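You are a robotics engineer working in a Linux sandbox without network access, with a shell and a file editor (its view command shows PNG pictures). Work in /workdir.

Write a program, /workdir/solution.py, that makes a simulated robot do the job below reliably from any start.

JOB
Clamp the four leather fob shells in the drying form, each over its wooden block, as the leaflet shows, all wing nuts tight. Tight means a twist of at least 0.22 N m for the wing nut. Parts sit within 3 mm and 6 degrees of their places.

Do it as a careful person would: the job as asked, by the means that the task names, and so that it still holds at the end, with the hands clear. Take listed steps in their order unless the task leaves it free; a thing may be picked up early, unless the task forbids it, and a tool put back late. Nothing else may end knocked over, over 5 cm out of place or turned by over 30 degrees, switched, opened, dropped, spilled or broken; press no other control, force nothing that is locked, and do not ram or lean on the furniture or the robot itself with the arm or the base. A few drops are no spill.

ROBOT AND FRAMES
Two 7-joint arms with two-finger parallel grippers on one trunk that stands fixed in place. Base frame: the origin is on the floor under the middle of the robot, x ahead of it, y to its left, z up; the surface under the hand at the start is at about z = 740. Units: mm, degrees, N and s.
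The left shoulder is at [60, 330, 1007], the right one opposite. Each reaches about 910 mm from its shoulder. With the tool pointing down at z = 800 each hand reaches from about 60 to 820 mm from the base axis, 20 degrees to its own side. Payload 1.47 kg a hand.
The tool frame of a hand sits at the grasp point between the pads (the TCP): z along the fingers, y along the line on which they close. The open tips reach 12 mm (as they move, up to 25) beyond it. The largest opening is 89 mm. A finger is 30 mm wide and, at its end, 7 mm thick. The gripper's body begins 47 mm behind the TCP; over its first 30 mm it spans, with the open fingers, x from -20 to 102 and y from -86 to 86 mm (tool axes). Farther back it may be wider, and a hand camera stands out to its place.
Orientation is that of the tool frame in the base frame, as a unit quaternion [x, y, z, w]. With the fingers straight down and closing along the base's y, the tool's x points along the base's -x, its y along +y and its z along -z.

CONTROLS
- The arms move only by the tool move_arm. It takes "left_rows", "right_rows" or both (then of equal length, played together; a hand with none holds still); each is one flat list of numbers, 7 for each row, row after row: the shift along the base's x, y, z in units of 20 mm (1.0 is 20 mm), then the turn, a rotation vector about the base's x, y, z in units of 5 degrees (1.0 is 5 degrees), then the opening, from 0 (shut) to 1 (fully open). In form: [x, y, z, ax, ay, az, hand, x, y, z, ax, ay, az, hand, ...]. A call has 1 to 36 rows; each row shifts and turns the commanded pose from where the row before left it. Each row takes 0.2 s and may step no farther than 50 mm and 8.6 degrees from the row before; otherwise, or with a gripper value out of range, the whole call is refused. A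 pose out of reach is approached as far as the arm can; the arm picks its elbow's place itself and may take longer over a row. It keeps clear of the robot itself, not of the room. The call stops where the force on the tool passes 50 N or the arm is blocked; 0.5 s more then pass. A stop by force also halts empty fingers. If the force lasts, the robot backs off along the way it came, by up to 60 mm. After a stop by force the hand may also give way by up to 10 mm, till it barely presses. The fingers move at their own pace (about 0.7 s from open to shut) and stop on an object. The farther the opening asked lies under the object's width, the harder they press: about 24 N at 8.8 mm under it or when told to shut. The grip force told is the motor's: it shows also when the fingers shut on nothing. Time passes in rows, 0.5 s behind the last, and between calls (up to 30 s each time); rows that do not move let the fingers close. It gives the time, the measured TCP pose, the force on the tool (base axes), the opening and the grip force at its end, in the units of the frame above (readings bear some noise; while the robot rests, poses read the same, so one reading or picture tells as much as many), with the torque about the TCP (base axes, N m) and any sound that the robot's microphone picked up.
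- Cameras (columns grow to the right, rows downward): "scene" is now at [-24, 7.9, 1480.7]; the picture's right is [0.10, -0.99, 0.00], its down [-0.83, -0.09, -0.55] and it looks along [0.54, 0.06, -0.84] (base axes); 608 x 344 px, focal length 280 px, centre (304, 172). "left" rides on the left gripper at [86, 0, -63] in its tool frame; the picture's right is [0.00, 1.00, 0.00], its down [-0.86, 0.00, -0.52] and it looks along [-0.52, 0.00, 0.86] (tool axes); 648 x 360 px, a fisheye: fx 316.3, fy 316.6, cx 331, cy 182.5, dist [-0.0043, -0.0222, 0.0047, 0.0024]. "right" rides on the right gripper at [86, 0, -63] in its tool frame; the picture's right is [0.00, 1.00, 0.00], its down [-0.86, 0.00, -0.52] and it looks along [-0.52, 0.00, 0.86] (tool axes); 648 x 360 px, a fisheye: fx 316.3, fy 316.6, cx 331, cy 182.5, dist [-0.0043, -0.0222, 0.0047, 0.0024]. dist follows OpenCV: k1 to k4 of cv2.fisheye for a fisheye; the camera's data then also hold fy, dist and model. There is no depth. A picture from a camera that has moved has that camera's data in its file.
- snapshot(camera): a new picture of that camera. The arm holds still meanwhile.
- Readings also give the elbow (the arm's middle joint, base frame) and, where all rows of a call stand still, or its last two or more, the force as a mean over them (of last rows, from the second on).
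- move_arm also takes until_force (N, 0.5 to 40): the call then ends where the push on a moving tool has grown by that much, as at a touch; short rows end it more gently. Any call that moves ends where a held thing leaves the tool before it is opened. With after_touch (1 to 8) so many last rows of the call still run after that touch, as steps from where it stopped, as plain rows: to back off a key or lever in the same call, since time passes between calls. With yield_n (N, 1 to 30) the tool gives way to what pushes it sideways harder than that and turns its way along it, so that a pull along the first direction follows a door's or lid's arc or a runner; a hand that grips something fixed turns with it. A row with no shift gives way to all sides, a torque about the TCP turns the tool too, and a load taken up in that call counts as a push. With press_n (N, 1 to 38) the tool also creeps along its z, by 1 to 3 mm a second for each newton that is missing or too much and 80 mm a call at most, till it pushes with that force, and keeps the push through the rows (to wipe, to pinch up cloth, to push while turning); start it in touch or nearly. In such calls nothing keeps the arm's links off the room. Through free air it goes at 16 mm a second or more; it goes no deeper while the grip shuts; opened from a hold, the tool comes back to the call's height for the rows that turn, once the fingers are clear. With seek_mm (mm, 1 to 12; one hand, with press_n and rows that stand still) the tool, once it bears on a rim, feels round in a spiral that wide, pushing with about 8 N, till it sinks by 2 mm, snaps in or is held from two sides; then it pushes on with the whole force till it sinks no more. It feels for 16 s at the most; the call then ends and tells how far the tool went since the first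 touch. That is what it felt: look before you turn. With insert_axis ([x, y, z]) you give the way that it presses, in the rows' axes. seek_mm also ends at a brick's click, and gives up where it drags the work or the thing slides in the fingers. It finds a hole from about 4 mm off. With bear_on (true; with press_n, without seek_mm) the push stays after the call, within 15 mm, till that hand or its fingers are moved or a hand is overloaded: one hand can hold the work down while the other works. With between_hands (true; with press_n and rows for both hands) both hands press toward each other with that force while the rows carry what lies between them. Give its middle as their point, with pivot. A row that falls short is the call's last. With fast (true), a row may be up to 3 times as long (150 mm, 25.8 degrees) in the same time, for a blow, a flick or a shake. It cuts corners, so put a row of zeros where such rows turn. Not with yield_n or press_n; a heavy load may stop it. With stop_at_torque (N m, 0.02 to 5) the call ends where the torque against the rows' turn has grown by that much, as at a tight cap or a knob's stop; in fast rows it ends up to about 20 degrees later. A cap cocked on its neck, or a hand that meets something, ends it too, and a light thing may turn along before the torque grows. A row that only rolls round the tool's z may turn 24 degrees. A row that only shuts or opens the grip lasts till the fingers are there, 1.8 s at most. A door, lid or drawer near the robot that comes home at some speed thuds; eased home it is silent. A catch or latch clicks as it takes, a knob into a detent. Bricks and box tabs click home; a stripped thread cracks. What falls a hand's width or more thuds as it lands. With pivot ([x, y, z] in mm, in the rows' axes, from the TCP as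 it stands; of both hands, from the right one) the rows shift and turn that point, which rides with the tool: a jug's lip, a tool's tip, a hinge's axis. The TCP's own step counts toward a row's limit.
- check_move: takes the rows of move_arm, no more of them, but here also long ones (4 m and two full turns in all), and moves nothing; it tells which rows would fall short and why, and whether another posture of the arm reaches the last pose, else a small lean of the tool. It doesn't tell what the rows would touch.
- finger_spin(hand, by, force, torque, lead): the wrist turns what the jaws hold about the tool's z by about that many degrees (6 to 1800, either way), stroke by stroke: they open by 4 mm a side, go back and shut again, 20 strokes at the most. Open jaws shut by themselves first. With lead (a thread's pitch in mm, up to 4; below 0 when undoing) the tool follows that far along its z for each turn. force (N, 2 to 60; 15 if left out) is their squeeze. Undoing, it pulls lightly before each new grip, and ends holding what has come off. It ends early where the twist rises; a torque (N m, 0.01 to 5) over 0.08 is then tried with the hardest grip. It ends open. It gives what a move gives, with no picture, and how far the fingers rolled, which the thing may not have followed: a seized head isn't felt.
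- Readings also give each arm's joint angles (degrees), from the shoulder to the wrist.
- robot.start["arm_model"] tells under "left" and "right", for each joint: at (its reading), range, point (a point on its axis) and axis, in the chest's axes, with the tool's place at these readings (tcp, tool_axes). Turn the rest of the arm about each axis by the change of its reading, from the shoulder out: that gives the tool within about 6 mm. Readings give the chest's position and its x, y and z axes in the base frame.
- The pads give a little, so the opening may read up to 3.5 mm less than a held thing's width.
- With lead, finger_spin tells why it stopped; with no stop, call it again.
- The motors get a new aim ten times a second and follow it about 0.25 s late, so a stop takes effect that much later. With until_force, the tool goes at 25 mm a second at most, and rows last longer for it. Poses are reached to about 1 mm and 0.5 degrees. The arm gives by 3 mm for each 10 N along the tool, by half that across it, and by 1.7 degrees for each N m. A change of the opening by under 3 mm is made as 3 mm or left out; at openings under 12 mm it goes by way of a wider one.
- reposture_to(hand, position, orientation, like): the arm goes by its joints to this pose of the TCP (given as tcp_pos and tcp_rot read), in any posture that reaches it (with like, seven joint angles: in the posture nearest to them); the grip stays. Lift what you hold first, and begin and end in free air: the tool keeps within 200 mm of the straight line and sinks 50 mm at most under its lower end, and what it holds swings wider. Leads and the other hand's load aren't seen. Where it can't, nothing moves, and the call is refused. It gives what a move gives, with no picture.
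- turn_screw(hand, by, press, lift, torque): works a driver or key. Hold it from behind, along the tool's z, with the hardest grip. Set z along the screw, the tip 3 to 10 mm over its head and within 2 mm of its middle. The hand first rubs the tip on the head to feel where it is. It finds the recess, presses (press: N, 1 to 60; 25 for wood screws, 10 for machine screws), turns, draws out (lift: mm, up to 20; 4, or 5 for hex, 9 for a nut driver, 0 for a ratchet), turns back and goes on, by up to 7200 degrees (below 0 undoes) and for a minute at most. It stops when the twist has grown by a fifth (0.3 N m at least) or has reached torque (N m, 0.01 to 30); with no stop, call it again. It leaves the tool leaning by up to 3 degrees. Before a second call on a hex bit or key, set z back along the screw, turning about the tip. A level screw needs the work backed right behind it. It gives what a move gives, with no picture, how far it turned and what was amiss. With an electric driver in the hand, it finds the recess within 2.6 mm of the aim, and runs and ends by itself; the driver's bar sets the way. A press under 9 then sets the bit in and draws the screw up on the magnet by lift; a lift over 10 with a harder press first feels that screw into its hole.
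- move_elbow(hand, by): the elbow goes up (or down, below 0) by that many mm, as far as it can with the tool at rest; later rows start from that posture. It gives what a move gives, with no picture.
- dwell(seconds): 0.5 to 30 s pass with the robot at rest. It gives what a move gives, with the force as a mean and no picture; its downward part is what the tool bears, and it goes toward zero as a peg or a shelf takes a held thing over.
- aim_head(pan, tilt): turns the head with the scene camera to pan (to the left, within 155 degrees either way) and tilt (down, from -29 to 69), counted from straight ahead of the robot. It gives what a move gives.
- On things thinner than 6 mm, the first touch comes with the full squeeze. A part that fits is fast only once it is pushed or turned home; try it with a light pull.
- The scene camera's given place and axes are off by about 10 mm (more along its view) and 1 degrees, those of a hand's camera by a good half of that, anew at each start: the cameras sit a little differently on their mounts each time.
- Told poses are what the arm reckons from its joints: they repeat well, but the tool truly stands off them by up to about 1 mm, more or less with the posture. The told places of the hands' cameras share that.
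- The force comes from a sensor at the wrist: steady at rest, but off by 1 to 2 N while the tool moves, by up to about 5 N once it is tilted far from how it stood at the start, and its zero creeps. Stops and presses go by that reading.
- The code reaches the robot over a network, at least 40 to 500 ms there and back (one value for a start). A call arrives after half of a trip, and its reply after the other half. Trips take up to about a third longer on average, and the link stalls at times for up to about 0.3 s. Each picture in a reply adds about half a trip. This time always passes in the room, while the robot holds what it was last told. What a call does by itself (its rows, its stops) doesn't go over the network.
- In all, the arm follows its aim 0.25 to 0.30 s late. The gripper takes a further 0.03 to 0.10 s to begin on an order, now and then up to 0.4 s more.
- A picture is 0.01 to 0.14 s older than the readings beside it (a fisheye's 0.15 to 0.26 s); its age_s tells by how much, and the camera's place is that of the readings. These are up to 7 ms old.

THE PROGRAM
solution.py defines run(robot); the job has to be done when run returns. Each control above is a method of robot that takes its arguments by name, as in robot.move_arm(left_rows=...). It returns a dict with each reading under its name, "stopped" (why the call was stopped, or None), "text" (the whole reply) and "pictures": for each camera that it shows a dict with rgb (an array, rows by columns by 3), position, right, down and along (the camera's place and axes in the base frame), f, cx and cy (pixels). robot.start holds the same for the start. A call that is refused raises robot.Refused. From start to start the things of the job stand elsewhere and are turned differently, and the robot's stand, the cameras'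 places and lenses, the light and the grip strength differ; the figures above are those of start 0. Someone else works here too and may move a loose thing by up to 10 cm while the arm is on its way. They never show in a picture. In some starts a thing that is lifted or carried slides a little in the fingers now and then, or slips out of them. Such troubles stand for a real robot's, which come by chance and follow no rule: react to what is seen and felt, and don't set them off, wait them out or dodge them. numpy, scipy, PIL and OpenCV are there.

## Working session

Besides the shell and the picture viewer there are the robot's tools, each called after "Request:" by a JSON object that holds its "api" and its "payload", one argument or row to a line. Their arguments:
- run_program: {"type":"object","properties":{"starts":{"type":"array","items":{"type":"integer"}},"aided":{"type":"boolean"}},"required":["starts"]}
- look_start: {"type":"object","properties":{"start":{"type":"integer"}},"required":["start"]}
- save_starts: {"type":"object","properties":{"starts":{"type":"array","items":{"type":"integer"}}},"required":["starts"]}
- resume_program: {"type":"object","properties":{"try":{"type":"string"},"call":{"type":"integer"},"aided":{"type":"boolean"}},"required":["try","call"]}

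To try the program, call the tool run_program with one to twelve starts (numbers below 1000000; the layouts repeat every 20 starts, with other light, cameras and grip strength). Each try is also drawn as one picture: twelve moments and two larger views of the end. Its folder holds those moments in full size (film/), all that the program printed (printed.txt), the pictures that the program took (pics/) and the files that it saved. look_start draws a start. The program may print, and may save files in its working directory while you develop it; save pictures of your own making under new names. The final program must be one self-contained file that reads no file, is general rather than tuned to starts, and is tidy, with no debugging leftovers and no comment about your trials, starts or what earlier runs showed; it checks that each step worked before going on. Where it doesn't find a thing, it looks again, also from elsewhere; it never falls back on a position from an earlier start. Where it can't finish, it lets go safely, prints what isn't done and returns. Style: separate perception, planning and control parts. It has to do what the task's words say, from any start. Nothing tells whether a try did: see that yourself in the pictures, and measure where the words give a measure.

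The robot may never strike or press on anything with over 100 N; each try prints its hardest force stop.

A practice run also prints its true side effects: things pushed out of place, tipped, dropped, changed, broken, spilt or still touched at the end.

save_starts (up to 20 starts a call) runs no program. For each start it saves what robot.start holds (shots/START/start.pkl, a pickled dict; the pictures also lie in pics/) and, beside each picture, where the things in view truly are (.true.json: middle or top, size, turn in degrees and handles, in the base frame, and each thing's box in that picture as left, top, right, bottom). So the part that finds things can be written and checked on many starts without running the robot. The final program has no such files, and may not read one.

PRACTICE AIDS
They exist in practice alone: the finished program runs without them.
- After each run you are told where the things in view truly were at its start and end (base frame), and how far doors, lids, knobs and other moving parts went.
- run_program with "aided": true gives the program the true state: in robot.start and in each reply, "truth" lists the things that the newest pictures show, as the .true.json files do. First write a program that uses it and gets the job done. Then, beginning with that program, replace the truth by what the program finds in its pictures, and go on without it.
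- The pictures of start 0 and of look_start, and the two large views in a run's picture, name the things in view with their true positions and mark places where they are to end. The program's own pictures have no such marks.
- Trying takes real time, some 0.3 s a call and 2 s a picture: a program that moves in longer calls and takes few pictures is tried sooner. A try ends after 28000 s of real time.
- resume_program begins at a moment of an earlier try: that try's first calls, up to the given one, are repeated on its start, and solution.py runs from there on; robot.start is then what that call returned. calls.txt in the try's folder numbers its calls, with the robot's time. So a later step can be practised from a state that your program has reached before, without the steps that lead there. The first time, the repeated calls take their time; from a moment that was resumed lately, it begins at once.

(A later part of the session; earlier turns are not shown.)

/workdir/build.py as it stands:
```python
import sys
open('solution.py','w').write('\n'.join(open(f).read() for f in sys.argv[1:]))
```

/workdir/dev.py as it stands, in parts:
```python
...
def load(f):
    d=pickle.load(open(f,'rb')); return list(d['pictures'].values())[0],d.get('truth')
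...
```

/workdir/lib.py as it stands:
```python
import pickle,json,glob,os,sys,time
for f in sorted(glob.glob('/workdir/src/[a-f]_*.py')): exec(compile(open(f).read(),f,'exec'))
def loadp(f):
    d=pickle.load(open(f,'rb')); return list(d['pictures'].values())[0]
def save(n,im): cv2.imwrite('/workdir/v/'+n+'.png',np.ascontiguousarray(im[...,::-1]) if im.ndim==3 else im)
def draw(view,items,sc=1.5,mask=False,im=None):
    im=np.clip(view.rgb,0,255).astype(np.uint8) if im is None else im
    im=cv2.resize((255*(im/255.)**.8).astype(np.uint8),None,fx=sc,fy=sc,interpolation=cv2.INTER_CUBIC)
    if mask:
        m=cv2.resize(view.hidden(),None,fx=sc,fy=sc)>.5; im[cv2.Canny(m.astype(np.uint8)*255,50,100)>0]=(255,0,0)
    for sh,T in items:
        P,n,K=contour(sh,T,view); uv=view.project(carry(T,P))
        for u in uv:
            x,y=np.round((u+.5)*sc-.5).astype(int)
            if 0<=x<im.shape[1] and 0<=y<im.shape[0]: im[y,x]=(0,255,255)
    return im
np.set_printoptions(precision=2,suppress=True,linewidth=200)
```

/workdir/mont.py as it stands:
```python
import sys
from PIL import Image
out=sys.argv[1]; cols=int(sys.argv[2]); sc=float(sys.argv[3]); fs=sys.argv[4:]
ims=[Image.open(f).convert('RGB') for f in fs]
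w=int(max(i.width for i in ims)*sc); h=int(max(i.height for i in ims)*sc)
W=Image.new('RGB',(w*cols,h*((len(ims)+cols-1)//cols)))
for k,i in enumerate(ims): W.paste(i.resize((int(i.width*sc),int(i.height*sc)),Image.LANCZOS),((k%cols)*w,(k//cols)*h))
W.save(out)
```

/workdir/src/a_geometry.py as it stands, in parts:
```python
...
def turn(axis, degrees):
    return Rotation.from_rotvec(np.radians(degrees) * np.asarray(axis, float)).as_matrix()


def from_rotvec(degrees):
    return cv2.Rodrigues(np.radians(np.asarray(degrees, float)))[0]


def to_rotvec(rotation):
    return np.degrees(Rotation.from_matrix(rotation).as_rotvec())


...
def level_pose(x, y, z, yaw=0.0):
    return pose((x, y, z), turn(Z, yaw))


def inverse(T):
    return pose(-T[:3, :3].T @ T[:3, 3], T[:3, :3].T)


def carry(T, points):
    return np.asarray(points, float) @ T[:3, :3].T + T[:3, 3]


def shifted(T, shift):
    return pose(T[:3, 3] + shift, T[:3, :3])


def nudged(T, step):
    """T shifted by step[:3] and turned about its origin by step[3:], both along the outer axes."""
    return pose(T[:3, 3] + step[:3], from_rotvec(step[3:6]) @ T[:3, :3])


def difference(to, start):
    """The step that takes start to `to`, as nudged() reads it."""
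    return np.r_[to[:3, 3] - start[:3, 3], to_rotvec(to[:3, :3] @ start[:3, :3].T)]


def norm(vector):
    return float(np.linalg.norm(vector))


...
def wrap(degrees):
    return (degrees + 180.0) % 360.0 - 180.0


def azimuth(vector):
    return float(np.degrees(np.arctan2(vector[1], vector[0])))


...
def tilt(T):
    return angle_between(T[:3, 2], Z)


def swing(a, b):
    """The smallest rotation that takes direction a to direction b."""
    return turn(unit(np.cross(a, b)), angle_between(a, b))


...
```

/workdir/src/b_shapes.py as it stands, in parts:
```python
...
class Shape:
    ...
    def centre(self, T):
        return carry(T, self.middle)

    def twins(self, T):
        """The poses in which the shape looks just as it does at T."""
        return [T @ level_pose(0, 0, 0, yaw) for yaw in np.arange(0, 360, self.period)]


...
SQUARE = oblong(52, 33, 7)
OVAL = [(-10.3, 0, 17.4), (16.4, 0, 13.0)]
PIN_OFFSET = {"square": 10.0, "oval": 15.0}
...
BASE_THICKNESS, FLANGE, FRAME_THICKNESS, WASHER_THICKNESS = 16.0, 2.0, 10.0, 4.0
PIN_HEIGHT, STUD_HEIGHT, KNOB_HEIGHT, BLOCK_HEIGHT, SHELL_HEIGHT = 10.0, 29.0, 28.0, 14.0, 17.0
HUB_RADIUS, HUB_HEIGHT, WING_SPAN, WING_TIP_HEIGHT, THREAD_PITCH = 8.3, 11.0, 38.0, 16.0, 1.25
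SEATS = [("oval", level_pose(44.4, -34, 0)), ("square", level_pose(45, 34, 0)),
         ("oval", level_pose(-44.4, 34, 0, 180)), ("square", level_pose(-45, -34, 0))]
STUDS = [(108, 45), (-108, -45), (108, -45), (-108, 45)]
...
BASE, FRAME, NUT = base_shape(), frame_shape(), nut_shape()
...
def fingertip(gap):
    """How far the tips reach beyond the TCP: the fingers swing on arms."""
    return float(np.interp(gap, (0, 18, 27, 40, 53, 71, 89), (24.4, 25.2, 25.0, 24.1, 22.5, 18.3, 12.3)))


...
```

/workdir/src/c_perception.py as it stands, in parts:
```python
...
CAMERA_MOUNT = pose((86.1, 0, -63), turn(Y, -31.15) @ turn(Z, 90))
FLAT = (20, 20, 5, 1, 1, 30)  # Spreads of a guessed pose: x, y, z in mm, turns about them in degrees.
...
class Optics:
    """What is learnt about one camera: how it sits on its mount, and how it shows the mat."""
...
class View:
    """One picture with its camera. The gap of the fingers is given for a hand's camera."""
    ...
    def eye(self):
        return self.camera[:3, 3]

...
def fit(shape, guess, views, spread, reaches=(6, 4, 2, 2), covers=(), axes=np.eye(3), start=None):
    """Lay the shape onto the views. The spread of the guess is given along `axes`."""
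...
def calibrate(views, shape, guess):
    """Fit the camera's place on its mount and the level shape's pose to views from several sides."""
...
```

View /workdir/start0/pics/000_scene.png

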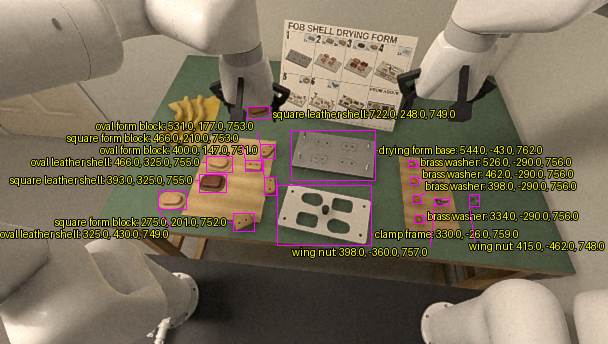

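```bash
cd /workdir; python3 -c "
import json
for s in (0,):
    import glob
    for f in sorted(glob.glob(f'shots/{s}/pics/*.true.json')):
        d=json.load(open(f)); print(f); 
        for t in (d if isinstance(d,list) else d.get('things',d)): print('  ',t)
"; ls runs/003_start0 | head -80; cat t10.py | head -60
```

```text
shots/0/pics/000_left.true.json
   {'name': 'drying form base', 'centre': [544.0, -43.0, 762.0], 'size': [260.0, 150.0, 45.0], 'yaw': -95.0, 'tilt': 0, 'foot_top_z': [740.0, 785.0], 'box': [91, 108, 275, 231]}
   {'name': 'oval form block', 'centre': [400.0, 147.0, 751.0], 'size': [56.0, 34.0, 14.0], 'yaw': 6.0, 'tilt': 14, 'foot_top_z': [740.0, 763.0], 'box': [298, 29, 334, 83]}
   {'name': 'square form block', 'centre': [275.0, 201.0, 752.0], 'size': [52.0, 33.0, 14.0], 'yaw': 122.0, 'tilt': 12, 'foot_top_z': [739.0, 765.0], 'box': [341, -81, 402, -33]}
   {'name': 'square form block', 'centre': [466.0, 210.0, 753.0], 'size': [52.0, 33.0, 14.0], 'yaw': -88.0, 'tilt': 0, 'foot_top_z': [746.0, 760.0], 'box': [352, 98, 400, 131]}
   {'name': 'oval form block', 'centre': [531.0, 177.0, 753.0], 'size': [56.0, 34.0, 14.0], 'yaw': -36.0, 'tilt': 0, 'foot_top_z': [746.0, 760.0], 'box': [327, 144, 365, 187]}
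   {'name': 'oval leather shell', 'centre': [466.0, 325.0, 755.0], 'size': [81.0, 59.0, 17.0], 'yaw': 90.0, 'tilt': 0, 'foot_top_z': [746.0, 763.0], 'box': [434, 90, 499, 143]}
   {'name': 'square leather shell', 'centre': [722.0, 248.0, 749.0], 'size': [77.0, 58.0, 17.0], 'yaw': 117.0, 'tilt': 0, 'foot_top_z': [740.0, 757.0], 'box': [360, 251, 411, 286]}
   {'name': 'square leather shell', 'centre': [393.0, 325.0, 755.0], 'size': [77.0, 58.0, 17.0], 'yaw': -90.0, 'tilt': 0, 'foot_top_z': [746.0, 763.0], 'box': [440, 28, 511, 87]}
   {'name': 'oval leather shell', 'centre': [325.0, 430.0, 749.0], 'size': [81.0, 59.0, 17.0], 'yaw': -92.0, 'tilt': 0, 'foot_top_z': [740.0, 757.0], 'box': [515, -16, 580, 51]}
   {'name': 'clamp frame', 'centre': [330.0, -26.0, 759.0], 'size': [250.0, 135.0, 38.0], 'yaw': -97.0, 'tilt': 0, 'foot_top_z': [740.0, 778.0], 'box': [52, -80, 281, 100]}
   {'name': 'brass washer', 'centre': [334.0, -290.0, 756.0], 'size': [24.0, 24.0, 4.0], 'yaw': 90.0, 'tilt': 0, 'foot_top_z': [754.0, 758.0], 'box': [19, 47, 35, 70]}
   {'name': 'brass washer', 'centre': [398.0, -290.0, 756.0], 'size': [24.0, 24.0, 4.0], 'yaw': 90.0, 'tilt': 0, 'foot_top_z': [754.0, 758.0], 'box': [28, 88, 41, 107]}
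   {'name': 'brass washer', 'centre': [462.0, -290.0, 756.0], 'size': [24.0, 24.0, 4.0], 'yaw': 90.0, 'tilt': 0, 'foot_top_z': [754.0, 758.0], 'box': [39, 127, 50, 144]}
   {'name': 'brass washer', 'centre': [526.0, -290.0, 756.0], 'size': [24.0, 24.0, 4.0], 'yaw': 90.0, 'tilt': 0, 'foot_top_z': [754.0, 758.0], 'box': [51, 163, 62, 178]}
   {'name': 'wing nut', 'centre': [415.0, -462.0, 748.0], 'size': [38.0, 17.0, 22.0], 'yaw': 164.0, 'tilt': 90, 'foot_top_z': [740.0, 757.0], 'box': [-10, 108, 3, 132]}
   {'name': 'wing nut', 'centre': [398.0, -360.0, 757.0], 'size': [38.0, 17.0, 22.0], 'yaw': 82.0, 'tilt': 0, 'foot_top_z': [746.0, 768.0], 'box': [5, 96, 22, 112]}
shots/0/pics/000_right.true.json
   {'name': 'drying form base', 'centre': [544.0, -43.0, 762.0], 'size': [260.0, 150.0, 45.0], 'yaw': -95.0, 'tilt': 0, 'foot_top_z': [740.0, 785.0], 'box': [349, 109, 526, 216]}
   {'name': 'oval form block', 'centre': [400.0, 147.0, 751.0], 'size': [56.0, 34.0, 14.0], 'yaw': 6.0, 'tilt': 14, 'foot_top_z': [740.0, 763.0], 'box': [546, 68, 573, 110]}
   {'name': 'square form block', 'centre': [275.0, 201.0, 752.0], 'size': [52.0, 33.0, 14.0], 'yaw': 122.0, 'tilt': 12, 'foot_top_z': [739.0, 765.0], 'box': [572, -2, 610, 45]}
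   {'name': 'square form block', 'centre': [466.0, 210.0, 753.0], 'size': [52.0, 33.0, 14.0], 'yaw': -88.0, 'tilt': 0, 'foot_top_z': [746.0, 760.0], 'box': [561, 119, 589, 143]}
   {'name': 'oval form block', 'centre': [531.0, 177.0, 753.0], 'size': [56.0, 34.0, 14.0], 'yaw': -36.0, 'tilt': 0, 'foot_top_z': [746.0, 760.0], 'box': [540, 148, 567, 178]}
   {'name': 'oval leather shell', 'centre': [466.0, 325.0, 755.0], 'size': [81.0, 59.0, 17.0], 'yaw': 90.0, 'tilt': 0, 'foot_top_z': [746.0, 763.0], 'box': [595, 117, 625, 152]}
   {'name': 'square leather shell', 'centre': [722.0, 248.0, 749.0], 'size': [77.0, 58.0, 17.0], 'yaw': 117.0, 'tilt': 0, 'foot_top_z': [740.0, 757.0], 'box': [528, 227, 559, 257]}
   {'name': 'square leather shell', 'centre': [393.0, 325.0, 755.0], 'size': [77.0, 58.0, 17.0], 'yaw': -90.0, 'tilt': 0, 'foot_top_z': [746.0, 763.0], 'box': [603, 79, 636, 120]}
   {'name': 'oval leather shell', 'centre': [325.0, 430.0, 749.0], 'size': [81.0, 59.0, 17.0], 'yaw': -92.0, 'tilt': 0, 'foot_top_z': [740.0, 757.0], 'box': [634, 53, 665, 97]}
   {'name': 'clamp frame', 'centre': [330.0, -26.0, 759.0], 'size': [250.0, 135.0, 38.0], 'yaw': -97.0, 'tilt': 0, 'foot_top_z': [740.0, 778.0], 'box': [365, -47, 567, 98]}
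   {'name': 'brass washer', 'centre': [334.0, -290.0, 756.0], 'size': [24.0, 24.0, 4.0], 'yaw': 90.0, 'tilt': 0, 'foot_top_z': [754.0, 758.0], 'box': [252, 10, 274, 30]}
   {'name': 'brass washer', 'centre': [398.0, -290.0, 756.0], 'size': [24.0, 24.0, 4.0], 'yaw': 90.0, 'tilt': 0, 'foot_top_z': [754.0, 758.0], 'box': [256, 59, 275, 78]}
   {'name': 'brass washer', 'centre': [462.0, -290.0, 756.0], 'size': [24.0, 24.0, 4.0], 'yaw': 90.0, 'tilt': 0, 'foot_top_z': [754.0, 758.0], 'box': [260, 107, 279, 125]}
   {'name': 'brass washer', 'centre': [526.0, -290.0, 756.0], 'size': [24.0, 24.0, 4.0], 'yaw': 90.0, 'tilt': 0, 'foot_top_z': [754.0, 758.0], 'box': [264, 150, 281, 166]}
   {'name': 'wing nut', 'centre': [415.0, -462.0, 748.0], 'size': [38.0, 17.0, 22.0], 'yaw': 164.0, 'tilt': 90, 'foot_top_z': [740.0, 757.0], 'box': [145, 77, 163, 105]}
   {'name': 'wing nut', 'centre': [398.0, -360.0, 757.0], 'size': [38.0, 17.0, 22.0], 'yaw': 82.0, 'tilt': 0, 'foot_top_z': [746.0, 768.0], 'box': [198, 64, 228, 80]}
shots/0/pics/000_scene.true.json
   {'name': 'drying form base', 'centre': [544.0, -43.0, 762.0], 'size': [260.0, 150.0, 45.0], 'yaw': -95.0, 'tilt': 0, 'foot_top_z': [740.0, 785.0], 'box': [291, 130, 375, 180]}
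   {'name': 'oval form block', 'centre': [400.0, 147.0, 751.0], 'size': [56.0, 34.0, 14.0], 'yaw': 6.0, 'tilt': 14, 'foot_top_z': [740.0, 763.0], 'box': [264, 177, 276, 195]}
   {'name': 'square form block', 'centre': [275.0, 201.0, 752.0], 'size': [52.0, 33.0, 14.0], 'yaw': 122.0, 'tilt': 12, 'foot_top_z': [739.0, 765.0], 'box': [233, 213, 254, 231]}
   {'name': 'square form block', 'centre': [466.0, 210.0, 753.0], 'size': [52.0, 33.0, 14.0], 'yaw': -88.0, 'tilt': 0, 'foot_top_z': [746.0, 760.0], 'box': [245, 160, 263, 171]}
   {'name': 'oval form block', 'centre': [531.0, 177.0, 753.0], 'size': [56.0, 34.0, 14.0], 'yaw': -36.0, 'tilt': 0, 'foot_top_z': [746.0, 760.0], 'box': [260, 144, 275, 158]}
   {'name': 'oval leather shell', 'centre': [466.0, 325.0, 755.0], 'size': [81.0, 59.0, 17.0], 'yaw': 90.0, 'tilt': 0, 'foot_top_z': [746.0, 763.0], 'box': [206, 156, 232, 172]}
   {'name': 'square leather shell', 'centre': [722.0, 248.0, 749.0], 'size': [77.0, 58.0, 17.0], 'yaw': 117.0, 'tilt': 0, 'foot_top_z': [740.0, 757.0], 'box': [247, 106, 269, 118]}
   {'name': 'square leather shell', 'centre': [393.0, 325.0, 755.0], 'size': [77.0, 58.0, 17.0], 'yaw': -90.0, 'tilt': 0, 'foot_top_z': [746.0, 763.0], 'box': [199, 174, 226, 192]}
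   {'name': 'oval leather shell', 'centre': [325.0, 430.0, 749.0], 'size': [81.0, 59.0, 17.0], 'yaw': -92.0, 'tilt': 0, 'foot_top_z': [740.0, 757.0], 'box': [158, 191, 186, 209]}
   {'name': 'clamp frame', 'centre': [330.0, -26.0, 759.0], 'size': [250.0, 135.0, 38.0], 'yaw': -97.0, 'tilt': 0, 'foot_top_z': [740.0, 778.0], 'box': [277, 185, 371, 245]}
   {'name': 'brass washer', 'centre': [334.0, -290.0, 756.0], 'size': [24.0, 24.0, 4.0], 'yaw': 90.0, 'tilt': 0, 'foot_top_z': [754.0, 758.0], 'box': [414, 215, 423, 223]}
   {'name': 'brass washer', 'centre': [398.0, -290.0, 756.0], 'size': [24.0, 24.0, 4.0], 'yaw': 90.0, 'tilt': 0, 'foot_top_z': [754.0, 758.0], 'box': [412, 195, 421, 203]}
   {'name': 'brass washer', 'centre': [462.0, -290.0, 756.0], 'size': [24.0, 24.0, 4.0], 'yaw': 90.0, 'tilt': 0, 'foot_top_z': [754.0, 758.0], 'box': [410, 177, 418, 184]}
   {'name': 'brass washer', 'centre': [526.0, -290.0, 756.0], 'size': [24.0, 24.0, 4.0], 'yaw': 90.0, 'tilt': 0, 'foot_top_z': [754.0, 758.0], 'box': [408, 160, 416, 167]}
   {'name': 'wing nut', 'centre': [415.0, -462.0, 748.0], 'size': [38.0, 17.0, 22.0], 'yaw': 164.0, 'tilt': 90, 'foot_top_z': [740.0, 757.0], 'box': [469, 194, 479, 206]}
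   {'name': 'wing nut', 'centre': [398.0, -360.0, 757.0], 'size': [38.0, 17.0, 22.0], 'yaw': 82.0, 'tilt': 0, 'foot_top_z': [746.0, 768.0], 'box': [434, 198, 449, 205]}
c_00.pkl
c_00.png
c_01.pkl
c_01.png
c_02.pkl
c_02.png
c_03.pkl
c_03.png
c_04.pkl
c_04.png
c_05.pkl
c_05.png
c_06.pkl
c_06.png
c_07.pkl
c_07.png
c_08.pkl
c_08.png
c_09.pkl
c_09.png
c_10.pkl
c_10.png
c_11.pkl
c_11.png
c_12.pkl
c_12.png
c_13.pkl
c_13.png
c_14.pkl
c_14.png
c_15.pkl
c_15.png
calls.txt
d_lie0.pkl
d_lie0.png
d_lie1.pkl
d_lie1.png
d_lie2.pkl
d_lie2.png
d_lie3.pkl
d_lie3.png
d_lie4.pkl
d_lie4.png
d_lie5.pkl
d_lie5.png
d_nut0.pkl
d_nut0.png
d_nut1.pkl
d_nut1.png
d_nut2.pkl
d_nut2.png
d_nut3.pkl
d_nut3.png
d_nut4.pkl
d_nut4.png
d_nut5.pkl
d_nut5.png
d_ov0.pkl
d_ov0.png
d_ov1.pkl
d_ov1.png
d_ov2.pkl
d_ov2.png
d_ov3.pkl
d_ov3.png
d_ov4.pkl
d_ov4.png
d_ovs0.pkl
d_ovs0.png
d_ovs1.pkl
d_ovs1.png
d_ovs2.pkl
d_ovs2.png
d_ovs3.pkl
d_ovs3.png
d_ovs4.pkl
d_ovs4.png
d_sq0.pkl
d_sq0.png
d_sq1.pkl
exec(open('lib.py').read())
D='runs/003_start0/'; o=Optics()
V=[View(loadp(D+f'c_{k:02d}.pkl'),o,88.9) for k in range(16)]
for idx in ([8,9,10,11,12,13,14,15],[8,9,12,14],[9,10,13],[8,11,14]):
    o.correction=np.eye(4); t=time.time()
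    s=calibrate([V[i] for i in idx],FRAME,level_pose(333,-24,740,-96)); print(idx,s.pose[:3,3],azimuth(s.pose[:3,0]),s.quality,difference(o.correction,np.eye(4)),time.time()-t)
calibrate(V[8:],FRAME,level_pose(333,-24,740,-96))
for k in range(8):
    s=fit(BASE,level_pose(544,-43,756,-95),[V[k]],(20,20,5,.01,.01,30)); print(k,s.pose[:3,3],azimuth(s.pose[:3,0]),s.quality,s.visible)
b=fit(BASE,level_pose(544,-43,756,-95),V[:8],(20,20,5,.01,.01,30))
for body in BASE.bodies[1:]:
    sh=Shape('p',[body]); s=fit(sh,b.pose,V[:8],(2,2,2,.001,.001,.001),(3,2,2)); print(sh.middle,(inverse(b.pose)@s.pose)[:3,3],s.quality)
save('a',np.hstack([draw(V[2],[(BASE,b.pose)],mask=True),draw(View(loadp(D+'f_3.pkl'),Optics(),30.7),[],mask=True)]))
```

```bash
cd /workdir; python3 - <<'E'
import re
s=open('src/b_shapes.py').read()
s=s.replace("OVAL = [(-10.3, 0, 17.4), (16.4, 0, 13.0)]","OVAL = [(-10.0, 0, 17.4), (16.6, 0, 13.0)]")
s=s.replace("level_pose(44.4, -34, 0)","level_pose(44, -34, 0)").replace("level_pose(-44.4, 34, 0, 180)","level_pose(-44, 34, 0, 180)")
s=s.replace("10.0, 29.0, 28.0, 14.0, 17.0","10.0, 29.5, 28.0, 14.0, 17.0")
open('src/b_shapes.py','w').write(s)
E
mkdir -p x; cat > x/proto.py <<'E'

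import pickle, time
np.set_printoptions(precision=2,suppress=True,linewidth=200)
SHOULDER={'left':np.array([60,330,1007.]),'right':np.array([60,-330,1007.])}
def hand_pose(place,facing):
    return pose(place,turn(Z,facing)@np.diag([1.,-1,-1]))
def facing_of(T): return azimuth(T[:3,0])
class Arm:
    count=0
    def __init__(s,robot,side):
        s.robot,s.side=robot,side; s.optics=Optics(); s.bias=np.zeros(6); s.read(robot.start); s.opening=s.gap/88.8 if s.gap>85 else 0.
        s.opening=min(s.opening,1)
    def read(s,r):
        k=s.side+'_'; s.reply=r
        s.reading=pose(r[k+'tcp_pos'],Rotation.from_quat(r[k+'tcp_rot']).as_matrix())
        s.gap=r[k+'finger_gap']; s.force=np.array(r[k+'ft_force']); s.torque=np.array(r[k+'ft_torque']); s.joints=np.array(r[k+'joint angles'])
    @property
    def pose(s): return nudged(s.reading,s.bias)
    def call(s,c,**a):
        r=getattr(s.robot,c)(**a); s.read(r); return r
    def state(s,tag=''):
        print(f"[{s.reply['time_s']:.1f}] {s.side} {tag} p",s.pose[:3,3],'face %.1f'%facing_of(s.pose),'gap',s.gap,'grip',s.reply[s.side+'_grip_force'],'F',s.force,'T',s.torque,'q7',s.joints[6],s.reply['stopped'],s.reply.get('sound',''))
    def steps(s,steps,**o):
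        for i in range(0,len(steps),36):
            rows=[float(v) for st in steps[i:i+36] for v in (*(st[:3]/20),*(st[3:]/5),s.opening)]
            r=s.call('move_arm',**{s.side+'_rows':rows},**o)
            if r['stopped']: break
        return r
    def rel(s,T): return wrap(facing_of(T)-azimuth(T[:3,3]-SHOULDER[s.side]))
    def move(s,T,step=40,**o):
        d=difference(T,s.pose); n=int(max(norm(d[:3])/step,norm(d[3:])/8)+1)
        return s.steps([d/n]*n,**o)
    def shift(s,v,step=40,**o): return s.move(shifted(s.pose,np.array(v,float)),step,**o)
    def travel(s,T,height):
        A=s.pose; path=[A]
        up=A.copy(); up[2,3]=max(height,A[2,3]); over=T.copy(); over[2,3]=max(height,T[2,3])
        def line(A,B):
            d=difference(B,A); n=int(max(norm(d[:3])/45,norm(d[3:])/8)+1)
            return [nudged(A,d*(i+1)/n) for i in range(n)]
        path+=line(A,up)
        a0=azimuth(A[:3,3]-SHOULDER[s.side]); a1=azimuth(T[:3,3]-SHOULDER[s.side])
        r0=s.rel(A); 
        q=s.joints[6]*(1 if s.side=='left' else -1); r0=q+wrap(r0-q)
        total=s.rel(T)-r0+wrap(a1-a0)
        lean=to_rotvec(over[:3,:3]@(turn(Z,total)@up[:3,:3]).T)
        n=int(max(norm(over[:3,3]-up[:3,3])/45,(abs(total)+norm(lean))/8)+1)
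        for i in range(1,n+1):
            f=i/n; path.append(pose(up[:3,3]*(1-f)+over[:3,3]*f,from_rotvec(lean*f)@turn(Z,total*f)@up[:3,:3]))
        path+=line(over,T)
        return s.steps([difference(b,a) for a,b in zip(path,path[1:])])
    def grip(s,width):
        s.opening=float(np.clip(width/88.8,0,1)); return s.steps([np.zeros(6)])
    def look(s,name=None):
        r=s.robot.snapshot(camera=s.side); v=View(r['pictures'][s.side],s.optics,s.gap); s.truth=r.get('truth')
        s.bias=difference(v.tool,s.reading)
        if name:
            r=dict(r); r['gap']=s.gap; r['correction']=s.optics.correction
            pickle.dump(r,open(name+'.pkl','wb')); cv2.imwrite(name+'.png',r['pictures'][s.side]['rgb'][:,:,::-1])
        return v
def aim_camera(target,facing,dist,lean=0):
    R=hand_pose((0,0,0),facing)[:3,:3]@turn(Y,lean)
    C=pose((0,0,0),R)@CAMERA_MOUNT
    return pose(np.array(target)-C[:3,2]*dist-C[:3,3],R)
def things(truth,name): return [t for t in truth if t['name']==name]
def calib(arm,frame):
    c=frame[:3,3]; az=azimuth(c-SHOULDER[arm.side]); V=[]
    for rel,lean,d in ((130,15,250),(60,0,230),(-20,25,230),(-110,10,240)):
        if arm.side=='right': rel=-rel
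        rel=-rel
        arm.travel(aim_camera(c,az+rel,d,lean),900); arm.state('cal'); V.append(arm.look())
    s=calibrate(V,FRAME,frame); print('calib',s.pose[:3,3],azimuth(s.pose[:3,0]),s.quality,difference(arm.optics.correction,np.eye(4)).tolist())
    return s
def show(tag,s): print(tag,s.shape.name,s.pose[:3,3],'yaw %.2f tilt %.2f q %.2f vis %.2f holes %.2f'%(azimuth(s.pose[:3,0]),tilt(s.pose),s.quality,s.visible,s.holes))
E
cat > x/e4.py <<'E'
def run(robot):
    R=Arm(robot,'right'); L=Arm(robot,'left')
    for a in (R,L): a.call('move_elbow',hand=a.side,by=100); a.state('elbow'); print(a.reply[a.side+'_elbow'],a.joints)
    L.travel(hand_pose((330,420,1020),-100),1020); L.state('park')
    fr=calib(R,level_pose(330,-26,740,-97))
    R.travel(aim_camera((544,-43,756),140,260,10),930); v=R.look('base'); b=fit(BASE,level_pose(544,-43,fr.pose[2,3]+16,-95),[v],(20,20,1,.01,.01,30)); show('base',b)
    # upright nut
    N=level_pose(398,-360,746,82)
    R.travel(aim_camera(N[:3,3]+(0,0,11),82,170),900); v1=R.look('n1')
    R.travel(aim_camera(N[:3,3]+(0,0,11),-8,170),850); v2=R.look('n2')
    n=fit(NUT,N,[v1,v2],FLAT); show('nut',n)
    yaw=azimuth(n.pose[:3,0])
    R.grip(52)
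    G=hand_pose(n.pose[:3,3]+(0,0,11+fingertip(38)),yaw-90)
    R.move(shifted(G,(0,0,30))); R.look('n3'); R.move(G,10,until_force=5); R.state('down')
    R.grip(0); R.state('grip'); R.shift((0,0,60)); R.state('lifted')
    v=R.look('n4'); h=fit(NUT,shifted(n.pose,(0,0,60)),[v],(3,3,3,5,5,5)); show('held',h); H=inverse(v.tool)@h.pose; print(H)
    stud=carry(b.pose,(108,-45,STUD_HEIGHT)); print('stud',stud)
    def tool_for(p,facing):
        T=hand_pose((0,0,0),facing); Rn=swing((T@H)[:3,2],Z)@T[:3,:3]
        return pose(p-Rn@H[:3,3],Rn)
    R.travel(tool_for(stud+(0,0,5),110),880); R.state('over')
    for i in range(2):
        v=R.look(f'n5{i}'); h=fit(NUT,v.tool@H,[v],(1,1,1,2,2,2)); show('held',h); H=inverse(v.tool)@h.pose
        b=fit(BASE,b.pose,[v],(3,3,.3,.01,.01,1),covers=[(NUT,h.pose)]); show('base',b)
        stud=carry(b.pose,(108,-45,STUD_HEIGHT)); print('err',h.pose[:3,3]-stud)
        R.move(tool_for(stud+(0,0,3),110))
    R.shift((0,0,-12),2,until_force=3); R.state('touch'); print(R.reply['text']); v=R.look('n6'); print('nut at',(v.tool@H)[:3,3]-stud); print(things(R.truth,'wing nut'))
    r=R.call('finger_spin',hand='right',by=360,lead=1.25); print(r['text']); R.state('spin'); R.look('n7'); print(things(R.truth,'wing nut'))
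E
cat > mk.sh <<'E'
#!/bin/bash
python3 build.py src/a_geometry.py src/b_shapes.py src/c_perception.py x/proto.py "$@"
E
chmod +x mk.sh; ./mk.sh x/e4.py; python3 -c "import solution"
```

```text
(no output)
```

Request:
{"api": "run_program", "payload": {
  "starts": [0],
  "aided": true
}}

```text
start 0: the program ran to its end; ended at 75 s after 33 calls; force stops 0; side effects: none; picture: runs/005_start0/film.png
truly, at the start (base frame, mm): drying form base middle [544.0, -43.0, 762.0], turned -95.0 degrees; oval form block middle [400.0, 147.0, 751.0], turned 6.0 degrees; square form block middle [275.0, 201.0, 752.0], turned 122.0 degrees; square form block middle [466.0, 210.0, 753.0], turned -88.0 degrees; oval form block middle [531.0, 177.0, 753.0], turned -36.0 degrees; oval leather shell middle [466.0, 325.0, 755.0], turned 90.0 degrees; square leather shell middle [722.0, 248.0, 749.0], turned 117.0 degrees; square leather shell middle [393.0, 325.0, 755.0], turned -90.0 degrees; oval leather shell middle [325.0, 430.0, 749.0], turned -92.0 degrees; clamp frame middle [330.0, -26.0, 759.0], turned -97.0 degrees; brass washer middle [334.0, -290.0, 756.0], turned 90.0 degrees; brass washer middle [398.0, -290.0, 756.0], turned 90.0 degrees; brass washer middle [462.0, -290.0, 756.0], turned 90.0 degrees; brass washer middle [526.0, -290.0, 756.0], turned 90.0 degrees; wing nut middle [415.0, -462.0, 748.0], turned 164.0 degrees; wing nut middle [398.0, -360.0, 757.0], turned 82.0 degrees
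truly, at the end (base frame, mm): drying form base middle [544.0, -43.0, 762.0], turned -95.0 degrees; oval form block middle [400.0, 147.0, 751.0], turned 6.0 degrees; square form block middle [275.0, 201.0, 752.0], turned 122.0 degrees; square form block middle [466.0, 210.0, 753.0], turned -88.0 degrees; oval form block middle [531.0, 177.0, 753.0], turned -36.0 degrees; oval leather shell middle [466.0, 325.0, 755.0], turned 90.0 degrees; square leather shell middle [722.0, 248.0, 749.0], turned 117.0 degrees; square leather shell middle [393.0, 325.0, 755.0], turned -90.0 degrees; oval leather shell middle [325.0, 430.0, 749.0], turned -92.0 degrees; clamp frame middle [330.0, -26.0, 759.0], turned -97.0 degrees; brass washer middle [334.0, -290.0, 756.0], turned 90.0 degrees; brass washer middle [398.0, -290.0, 756.0], turned 90.0 degrees; brass washer middle [462.0, -290.0, 756.0], turned 90.0 degrees; brass washer middle [526.0, -290.0, 756.0], turned 90.0 degrees; wing nut middle [415.0, -462.0, 748.0], turned 164.0 degrees; wing nut middle [490.0, -147.0, 790.0], turned -161.0 degrees
[330.0, 419.6, 1020.1]
left_tcp_rot: [-0.643, 0.766, -0.002, -0.001]
left_ft_force: [0.3, 0.2, 0.0]
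left_ft_torque: [-0.03, 0.04, 0.0]
left_finger_gap: 88.9
left_grip_force: 0.1
left_joint angles: [8.1, -41.8, -19.9, 141.4, -13.1, 78.9, -104.4]
left_elbow: [-94.1, 369.9, 1258.0]
right_tcp_pos: [490.2, -146.8, 816.3]
right_tcp_rot: [0.574, 0.819, 0.0, -0.001]
right_ft_force: [-0.5, -0.3, 0.1]
right_ft_torque: [0.0, -0.03, 0.01]
right_finger_gap: 38.0
right_grip_force: 24.0
right_joint angles: [-1.6, 14.2, 24.9, 128.1, -9.2, 39.5, -80.4]
right_elbow: [177.9, -311.0, 1278.8]
right joints allow a turn about the tool's z of: [270.0, -130.0]
chest position: [-0.1, -0.1, 1007.0]
chest axes: [[1.0, 0.0, 0.0], [0.0, 1.0, 0.0], [0.0, 0.0, 1.0]]
head pan, tilt: [5.8, 56.8]
stopped in row 6 (right hand): the force on the tool changed by as much as was asked; the commanded pose now lies on the row's line, as far along as the tool got
nut at [ 0.26  0.03 -4.56]
[{'name': 'wing nut', 'centre': [415.0, -462.0, 748.0], 'size': [38.0, 17.0, 22.0], 'yaw': 164.0, 'tilt': 90, 'foot_top_z': [740.0, 757.0]}, {'name': 'wing nut', 'centre': [490.0, -147.0, 791.0], 'size': [38.0, 17.0, 22.0], 'yaw': -161.0, 'tilt': 0, 'foot_top_z': [780.0, 802.0]}]
time_s: 73.9
left_tcp_pos: [330.0, 419.6, 1020.1]
left_tcp_rot: [-0.643, 0.766, -0.002, -0.001]
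left_ft_force: [0.1, 0.3, -0.1]
left_mean force: [0.19, 0.14, 0.02]
left_ft_torque: [-0.04, 0.0, 0.0]
left_finger_gap: 88.9
left_grip_force: 0.2
left_joint angles: [8.1, -41.8, -19.9, 141.4, -13.1, 78.9, -104.4]
left_elbow: [-94.1, 369.9, 1258.0]
right_tcp_pos: [490.2, -147.6, 815.3]
right_tcp_rot: [0.819, -0.574, -0.001, -0.001]
right_ft_force: [0.0, -0.3, -0.2]
right_mean force: [-0.09, -0.38, -0.13]
right_ft_torque: [0.06, -0.02, 0.01]
right_finger_gap: 57.2
right_grip_force: 0.0
right_joint angles: [21.6, 12.9, 1.3, 128.3, -0.2, 38.8, 93.2]
right_elbow: [167.8, -286.2, 1281.1]
chest position: [-0.1, -0.1, 1007.0]
chest axes: [[1.0, 0.0, 0.0], [0.0, 1.0, 0.0], [0.0, 0.0, 1.0]]
head pan, tilt: [5.8, 56.8]
fingers rolled: 360.0
strokes: 3
[73.9] right spin p [ 489.36 -146.81  815.23] face -70.0 gap 57.2 grip 0.0 F [ 0.  -0.3 -0.2] T [ 0.06 -0.02  0.01] q7 93.2 None 
[{'name': 'wing nut', 'centre': [415.0, -462.0, 748.0], 'size': [38.0, 17.0, 22.0], 'yaw': 164.0, 'tilt': 90, 'foot_top_z': [740.0, 757.0]}, {'name': 'wing nut', 'centre': [490.0, -147.0, 790.0], 'size': [38.0, 17.0, 22.0], 'yaw': -161.0, 'tilt': 0, 'foot_top_z': [779.0, 801.0]}]
```

```bash
cd /workdir; grep -v "^left_\|^chest\|^head" runs/005_start0/printed.txt | head -70; cat runs/005_start0/calls.txt | tail -12; D=runs/005_start0; python3 mont.py v/a.png 2 1.0 $D/n3.png $D/n4.png $D/n50.png $D/n51.png $D/n6.png $D/n7.png
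```

```text
[1.5] right elbow p [ 412.5 -209.1 1089.8] face -179.9 gap 88.9 grip 0.0 F [ 0.   0.1 -0.3] T [-0.02  0.    0.  ] q7 -154.9 None 
[25.0, -382.0, 1298.1] [  41.2  -21.5  -17.9  117.    -6.5   83.7 -154.9]
[2.6] left elbow p [ 433.1  162.3 1020.9] face 180.0 gap 88.9 grip 0.1 F [ 0.  -0.1 -0.2] T [0.02 0.   0.  ] q7 -152.8 None 
[53.0, 351.9, 1303.9] [  39.5  -13.7  -13.8  121.9   -3.4   71.4 -152.8]
[6.0] left park p [ 329.7  419.9 1020. ] face -99.9 gap 88.9 grip 0.0 F [-0.1 -0.2  0. ] T [ 0.02 -0.02 -0.01] q7 -104.4 None 
[8.8] right cal p [326.7 -25.6 897. ] face 178.5 gap 88.9 grip 0.1 F [-0.4 -0.1 -0.1] T [ 0.01 -0.05  0.01] q7 -141.3 None 
[12.5] right cal p [319.68   5.41 873.61] face 108.2 gap 88.9 grip 0.0 F [-0.3 -0.2 -0.3] T [ 0.04 -0.06 -0.01] q7 -55.8 None 
[16.9] right cal p [305.24 -40.02 875.63] face 28.7 gap 88.9 grip 0.1 F [ 0.4 -0.3 -0.2] T [0.02 0.04 0.02] q7 36.2 None 
[21.3] right cal p [336.9  -35.98 886.92] face -62.0 gap 88.9 grip 0.1 F [ 0.1 -0.1 -0.1] T [0.02 0.01 0.  ] q7 116.8 None 
calib [328.9  -25.02 740.23] -96.74235410603494 0.9775673130283185 [3.164287895301147, 1.1077159239250203, -0.7237369788974775, 0.07630003637092184, 0.08423819632559588, -0.5540137073582215]
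base base [542.93 -42.42 755.07] yaw -94.10 tilt 0.00 q 0.93 vis 1.00 holes 1.00
nut wing nut [ 397.27 -359.12  746.98] yaw 83.00 tilt 0.21 q 0.83 vis 1.00 holes 0.93
[41.1] right down p [ 397.28 -358.81  781.61] face -7.1 gap 52.0 grip 0.2 F [-0.2 -0.1  0. ] T [ 0.02 -0.03  0.01] q7 1.0 None 
[42.8] right grip p [ 397.28 -358.71  781.91] face -7.1 gap 38.0 grip 23.4 F [-0.2 -0.1  0.2] T [ 0.03 -0.03  0.02] q7 1.0 None 
[44.0] right lifted p [ 396.98 -358.91  841.71] face -7.1 gap 38.0 grip 24.2 F [-0.5 -0.4 -0.1] T [ 0.05 -0.08  0.  ] q7 -2.8 None 
held wing nut [ 397.   -358.95  806.38] yaw 82.62 tilt 0.46 q 0.89 vis 0.80 holes 0.80
[[ 0.01 -1.    0.01 -0.51]
 [-1.   -0.01  0.    0.16]
 [-0.   -0.01 -1.   35.57]
 [ 0.    0.    0.    1.  ]]
stud [ 490.32 -146.92  784.58]
[48.9] right over p [ 490.63 -147.33  825.55] face 110.1 gap 38.0 grip 24.1 F [ 0.  -0.1  0.1] T [ 0.02 -0.02  0.  ] q7 -81.9 None 
held wing nut [ 489.79 -147.26  789.48] yaw -160.64 tilt 0.49 q 0.79 vis 0.81 holes 0.75
base base [541.79 -41.96 755.38] yaw -94.12 tilt 0.00 q 0.83 vis 0.55 holes 1.00
err [ 0.64 -0.81  4.59]
held wing nut [ 489.78 -146.46  787.8 ] yaw -160.06 tilt 0.16 q 0.79 vis 0.81 holes 0.76
base base [541.97 -41.78 755.75] yaw -94.11 tilt 0.00 q 0.83 vis 0.54 holes 1.00
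err [ 0.43 -0.19  2.55]
[53.8] right touch p [ 489.12 -146.12  816.13] face 110.0 gap 38.0 grip 24.0 F [-0.5 -0.3  0.1] T [ 0.   -0.03  0.01] q7 -80.4 stopped in row 6 (right hand): the force on the tool changed by as much as was asked; the commanded pose now lies on the row's line, as far along as the tool got 
time_s: 53.8
right_tcp_pos: [490.2, -146.8, 816.3]
right_tcp_rot: [0.574, 0.819, 0.0, -0.001]
right_ft_force: [-0.5, -0.3, 0.1]
right_ft_torque: [0.0, -0.03, 0.01]
right_finger_gap: 38.0
right_grip_force: 24.0
right_joint angles: [-1.6, 14.2, 24.9, 128.1, -9.2, 39.5, -80.4]
right_elbow: [177.9, -311.0, 1278.8]
right joints allow a turn about the tool's z of: [270.0, -130.0]
stopped in row 6 (right hand): the force on the tool changed by as much as was asked; the commanded pose now lies on the row's line, as far along as the tool got
nut at [ 0.26  0.03 -4.56]
[{'name': 'wing nut', 'centre': [415.0, -462.0, 748.0], 'size': [38.0, 17.0, 22.0], 'yaw': 164.0, 'tilt': 90, 'foot_top_z': [740.0, 757.0]}, {'name': 'wing nut', 'centre': [490.0, -147.0, 791.0], 'size': [38.0, 17.0, 22.0], 'yaw': -161.0, 'tilt': 0, 'foot_top_z': [780.0, 802.0]}]
time_s: 73.9
right_tcp_pos: [490.2, -147.6, 815.3]
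right_tcp_rot: [0.819, -0.574, -0.001, -0.001]
right_ft_force: [0.0, -0.3, -0.2]
right_mean force: [-0.09, -0.38, -0.13]
right_ft_torque: [0.06, -0.02, 0.01]
right_finger_gap: 57.2
right_grip_force: 0.0
right_joint angles: [21.6, 12.9, 1.3, 128.3, -0.2, 38.8, 93.2]
right_elbow: [167.8, -286.2, 1281.1]
fingers rolled: 360.0
strokes: 3
[73.9] right spin p [ 489.36 -146.81  815.23] face -70.0 gap 57.2 grip 0.0 F [ 0.  -0.3 -0.2] T [ 0.06 -0.02  0.01] q7 93.2 None 
[{'name': 'wing nut', 'centre': [415.0, -462.0, 748.0], 'size': [38.0, 17.0, 22.0], 'yaw': 164.0, 'tilt': 90, 'foot_top_z': [740.0, 757.0]}, {'name': 'wing nut', 'centre': [490.0, -147.0, 790.0], 'size': [38.0, 17.0, 22.0], 'yaw': -161.0, 'tilt': 0, 'foot_top_z': [779.0, 801.0]}]
22 42.8 s move_arm
23 44.0 s move_arm
24 44.3 s snapshot
25 48.9 s move_arm
26 49.2 s snapshot
27 50.4 s move_arm
28 50.7 s snapshot
29 51.9 s move_arm
30 53.8 s move_arm
31 54.0 s snapshot
32 73.9 s finger_spin
33 74.2 s snapshot
```

View /workdir/v/a.png

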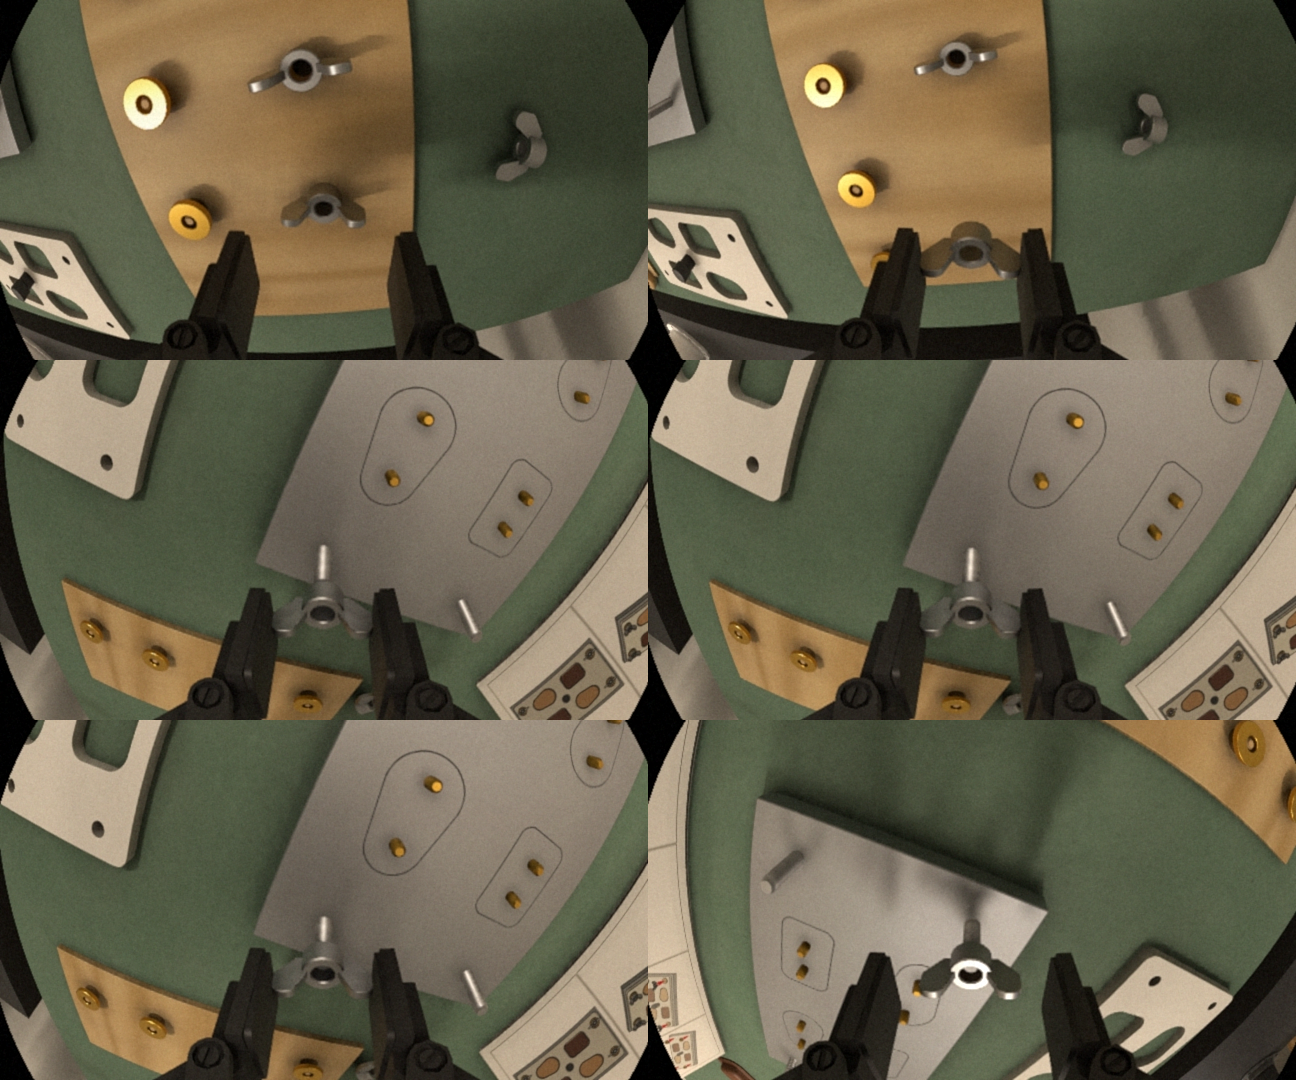

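```bash
cd /workdir; cat >> x/proto.py <<'E'
def truth_pose(shape,c,yaw,tl=0):
    T=level_pose(0,0,0,yaw); return shifted(T,np.array(c,float)-shape.centre(T))
def examine(arm,shape,T,facing,name,spread=LOOSE,d=170):
    c=shape.centre(T); V=[]
    for k,f in enumerate((facing+(50 if arm.rel(hand_pose(c,facing))<0 else -50),facing)):
        arm.travel(aim_camera(c,f,d),860); V.append(arm.look(f'{name}_e{k}'))
    s=fit(shape,T,V,spread,(12,8,5,3,2,2)); show('examined',s); return s
def take(arm,s,G,width,name):
    T=s.pose@G
    arm.grip(width+14); arm.move(shifted(T,-T[:3,2]*30)); arm.move(shifted(T,-T[:3,2]*8)); arm.move(T,4,until_force=6); arm.state('down')
    arm.grip(0); arm.state('grip'); H=inverse(arm.pose)@s.pose; arm.shift((0,0,60)); arm.state('lift')
    v=arm.look(name+'_held'); h=fit(s.shape,v.tool@H,[v],(2,2,2,4,4,6)); show('held',h); H2=inverse(v.tool)@h.pose; print('H change',difference(H2,H)); return H2
def put(arm,shape,H,b,local,above,name,free_yaw=None,covers=(),ref=None):
    ref=ref or BASE
    def tool_for(b,dz):
        T=b@shifted(local,(0,0,dz))
        if free_yaw is not None:
            A=hand_pose((0,0,0),free_yaw); Rn=swing((A@H)[:3,2],Z)@A[:3,:3]; return pose(T[:3,3]-Rn@H[:3,3],Rn)
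        return T@inverse(H)
    arm.travel(tool_for(b,above+3),880); arm.state('over')
    for i in range(2):
        v=arm.look(f'{name}_p{i}'); h=fit(shape,v.tool@H,[v],(1,1,1,2,2,2)); show('held',h); H=inverse(v.tool)@h.pose
        bb=fit(ref,b,[v],(3,3,.3,.01,.01,1),covers=[(shape,h.pose)]+[(s,b@T) for s,T in covers]); show('base',bb); b=bb.pose
        print('err',difference(inverse(b)@h.pose,local))
        arm.move(tool_for(b,above))
    arm.move(tool_for(b,-3),3,until_force=5); arm.state('touch'); print('at',difference(inverse(b)@arm.pose@H,local))
    v=arm.look(name+'_in'); h=fit(shape,v.tool@H,[v],(1,1,1,2,2,2)); print('seen at',difference(inverse(b)@h.pose,local))
    arm.grip(arm.gap+9); arm.state('open'); arm.shift((0,0,60)); v=arm.look(name+'_done')
    s=fit(shape,b@local,[v],(2,2,2,3,3,3)); print('after',difference(inverse(b)@s.pose,local),s.quality)
    return b
E
cat > x/e5.py <<'E'
def run(robot):
    R=Arm(robot,'right'); L=Arm(robot,'left')
    for a in (R,L): a.call('move_elbow',hand=a.side,by=100)
    R.travel(hand_pose((330,-400,1020),100),1020)
    fr=calib(L,level_pose(330,-26,740,-97)); z=fr.pose[2,3]
    L.travel(aim_camera((544,-43,756),-140,260,10),930); v=L.look('base'); b=fit(BASE,level_pose(544,-43,z+16,-95),[v],(20,20,.3,.01,.01,30)); show('base',b); b=b.pose
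    jobs=[(BLOCK['oval'],(400,147,751),6,0),(BLOCK['square'],(275,201,752),122,1),(BLOCK['oval'],(531,177,753),-36,2),(BLOCK['square'],(466,210,753),-88,3),
          (SHELL['oval'],(466,325,755),90,0),(SHELL['square'],(722,248,749),117,1),(SHELL['oval'],(325,430,749),-92,2),(SHELL['square'],(393,325,755),-90,3)]
    covers=[]
    for n,(shape,c,yaw,k) in enumerate(jobs):
        print('=====',n,shape.name); T=truth_pose(shape,c,yaw); seat=SEATS[k][1]; block='block' in shape.name; oval='oval' in shape.name
        width=(34.8 if oval else 33)+(0 if block else 6)
        opts=[(max(abs(L.rel(T@G)),abs(L.rel(b@S@G))),i,G,S) for i,(G,S) in enumerate((hand_pose((-8 if oval else 0,0,3.5+fingertip(width)),f),S) for f in (0,180) for S in shape.twins(seat))]
        _,_,G,S=min(opts); print('rel',_)
        s=examine(L,shape,T,facing_of(T@G),f'j{n}')
        H=take(L,s,G,width,f'j{n}')
        b=put(L,shape,H,b,S,13 if block else 17,f'j{n}',covers=covers); covers.append((shape,S))
    print('===== frame')
    s=examine(L,FRAME,fr.pose,-97,'fr',FLAT,230)
    H=take(L,s,hand_pose((0,0,14+fingertip(21)),0),21,'fr')
    b=put(L,FRAME,H,b,level_pose(0,0,2),31,'fr',covers=covers)
    print([t for t in L.truth])
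E
./mk.sh x/e5.py; python3 -c "import solution"
```

```text
(no output)
```

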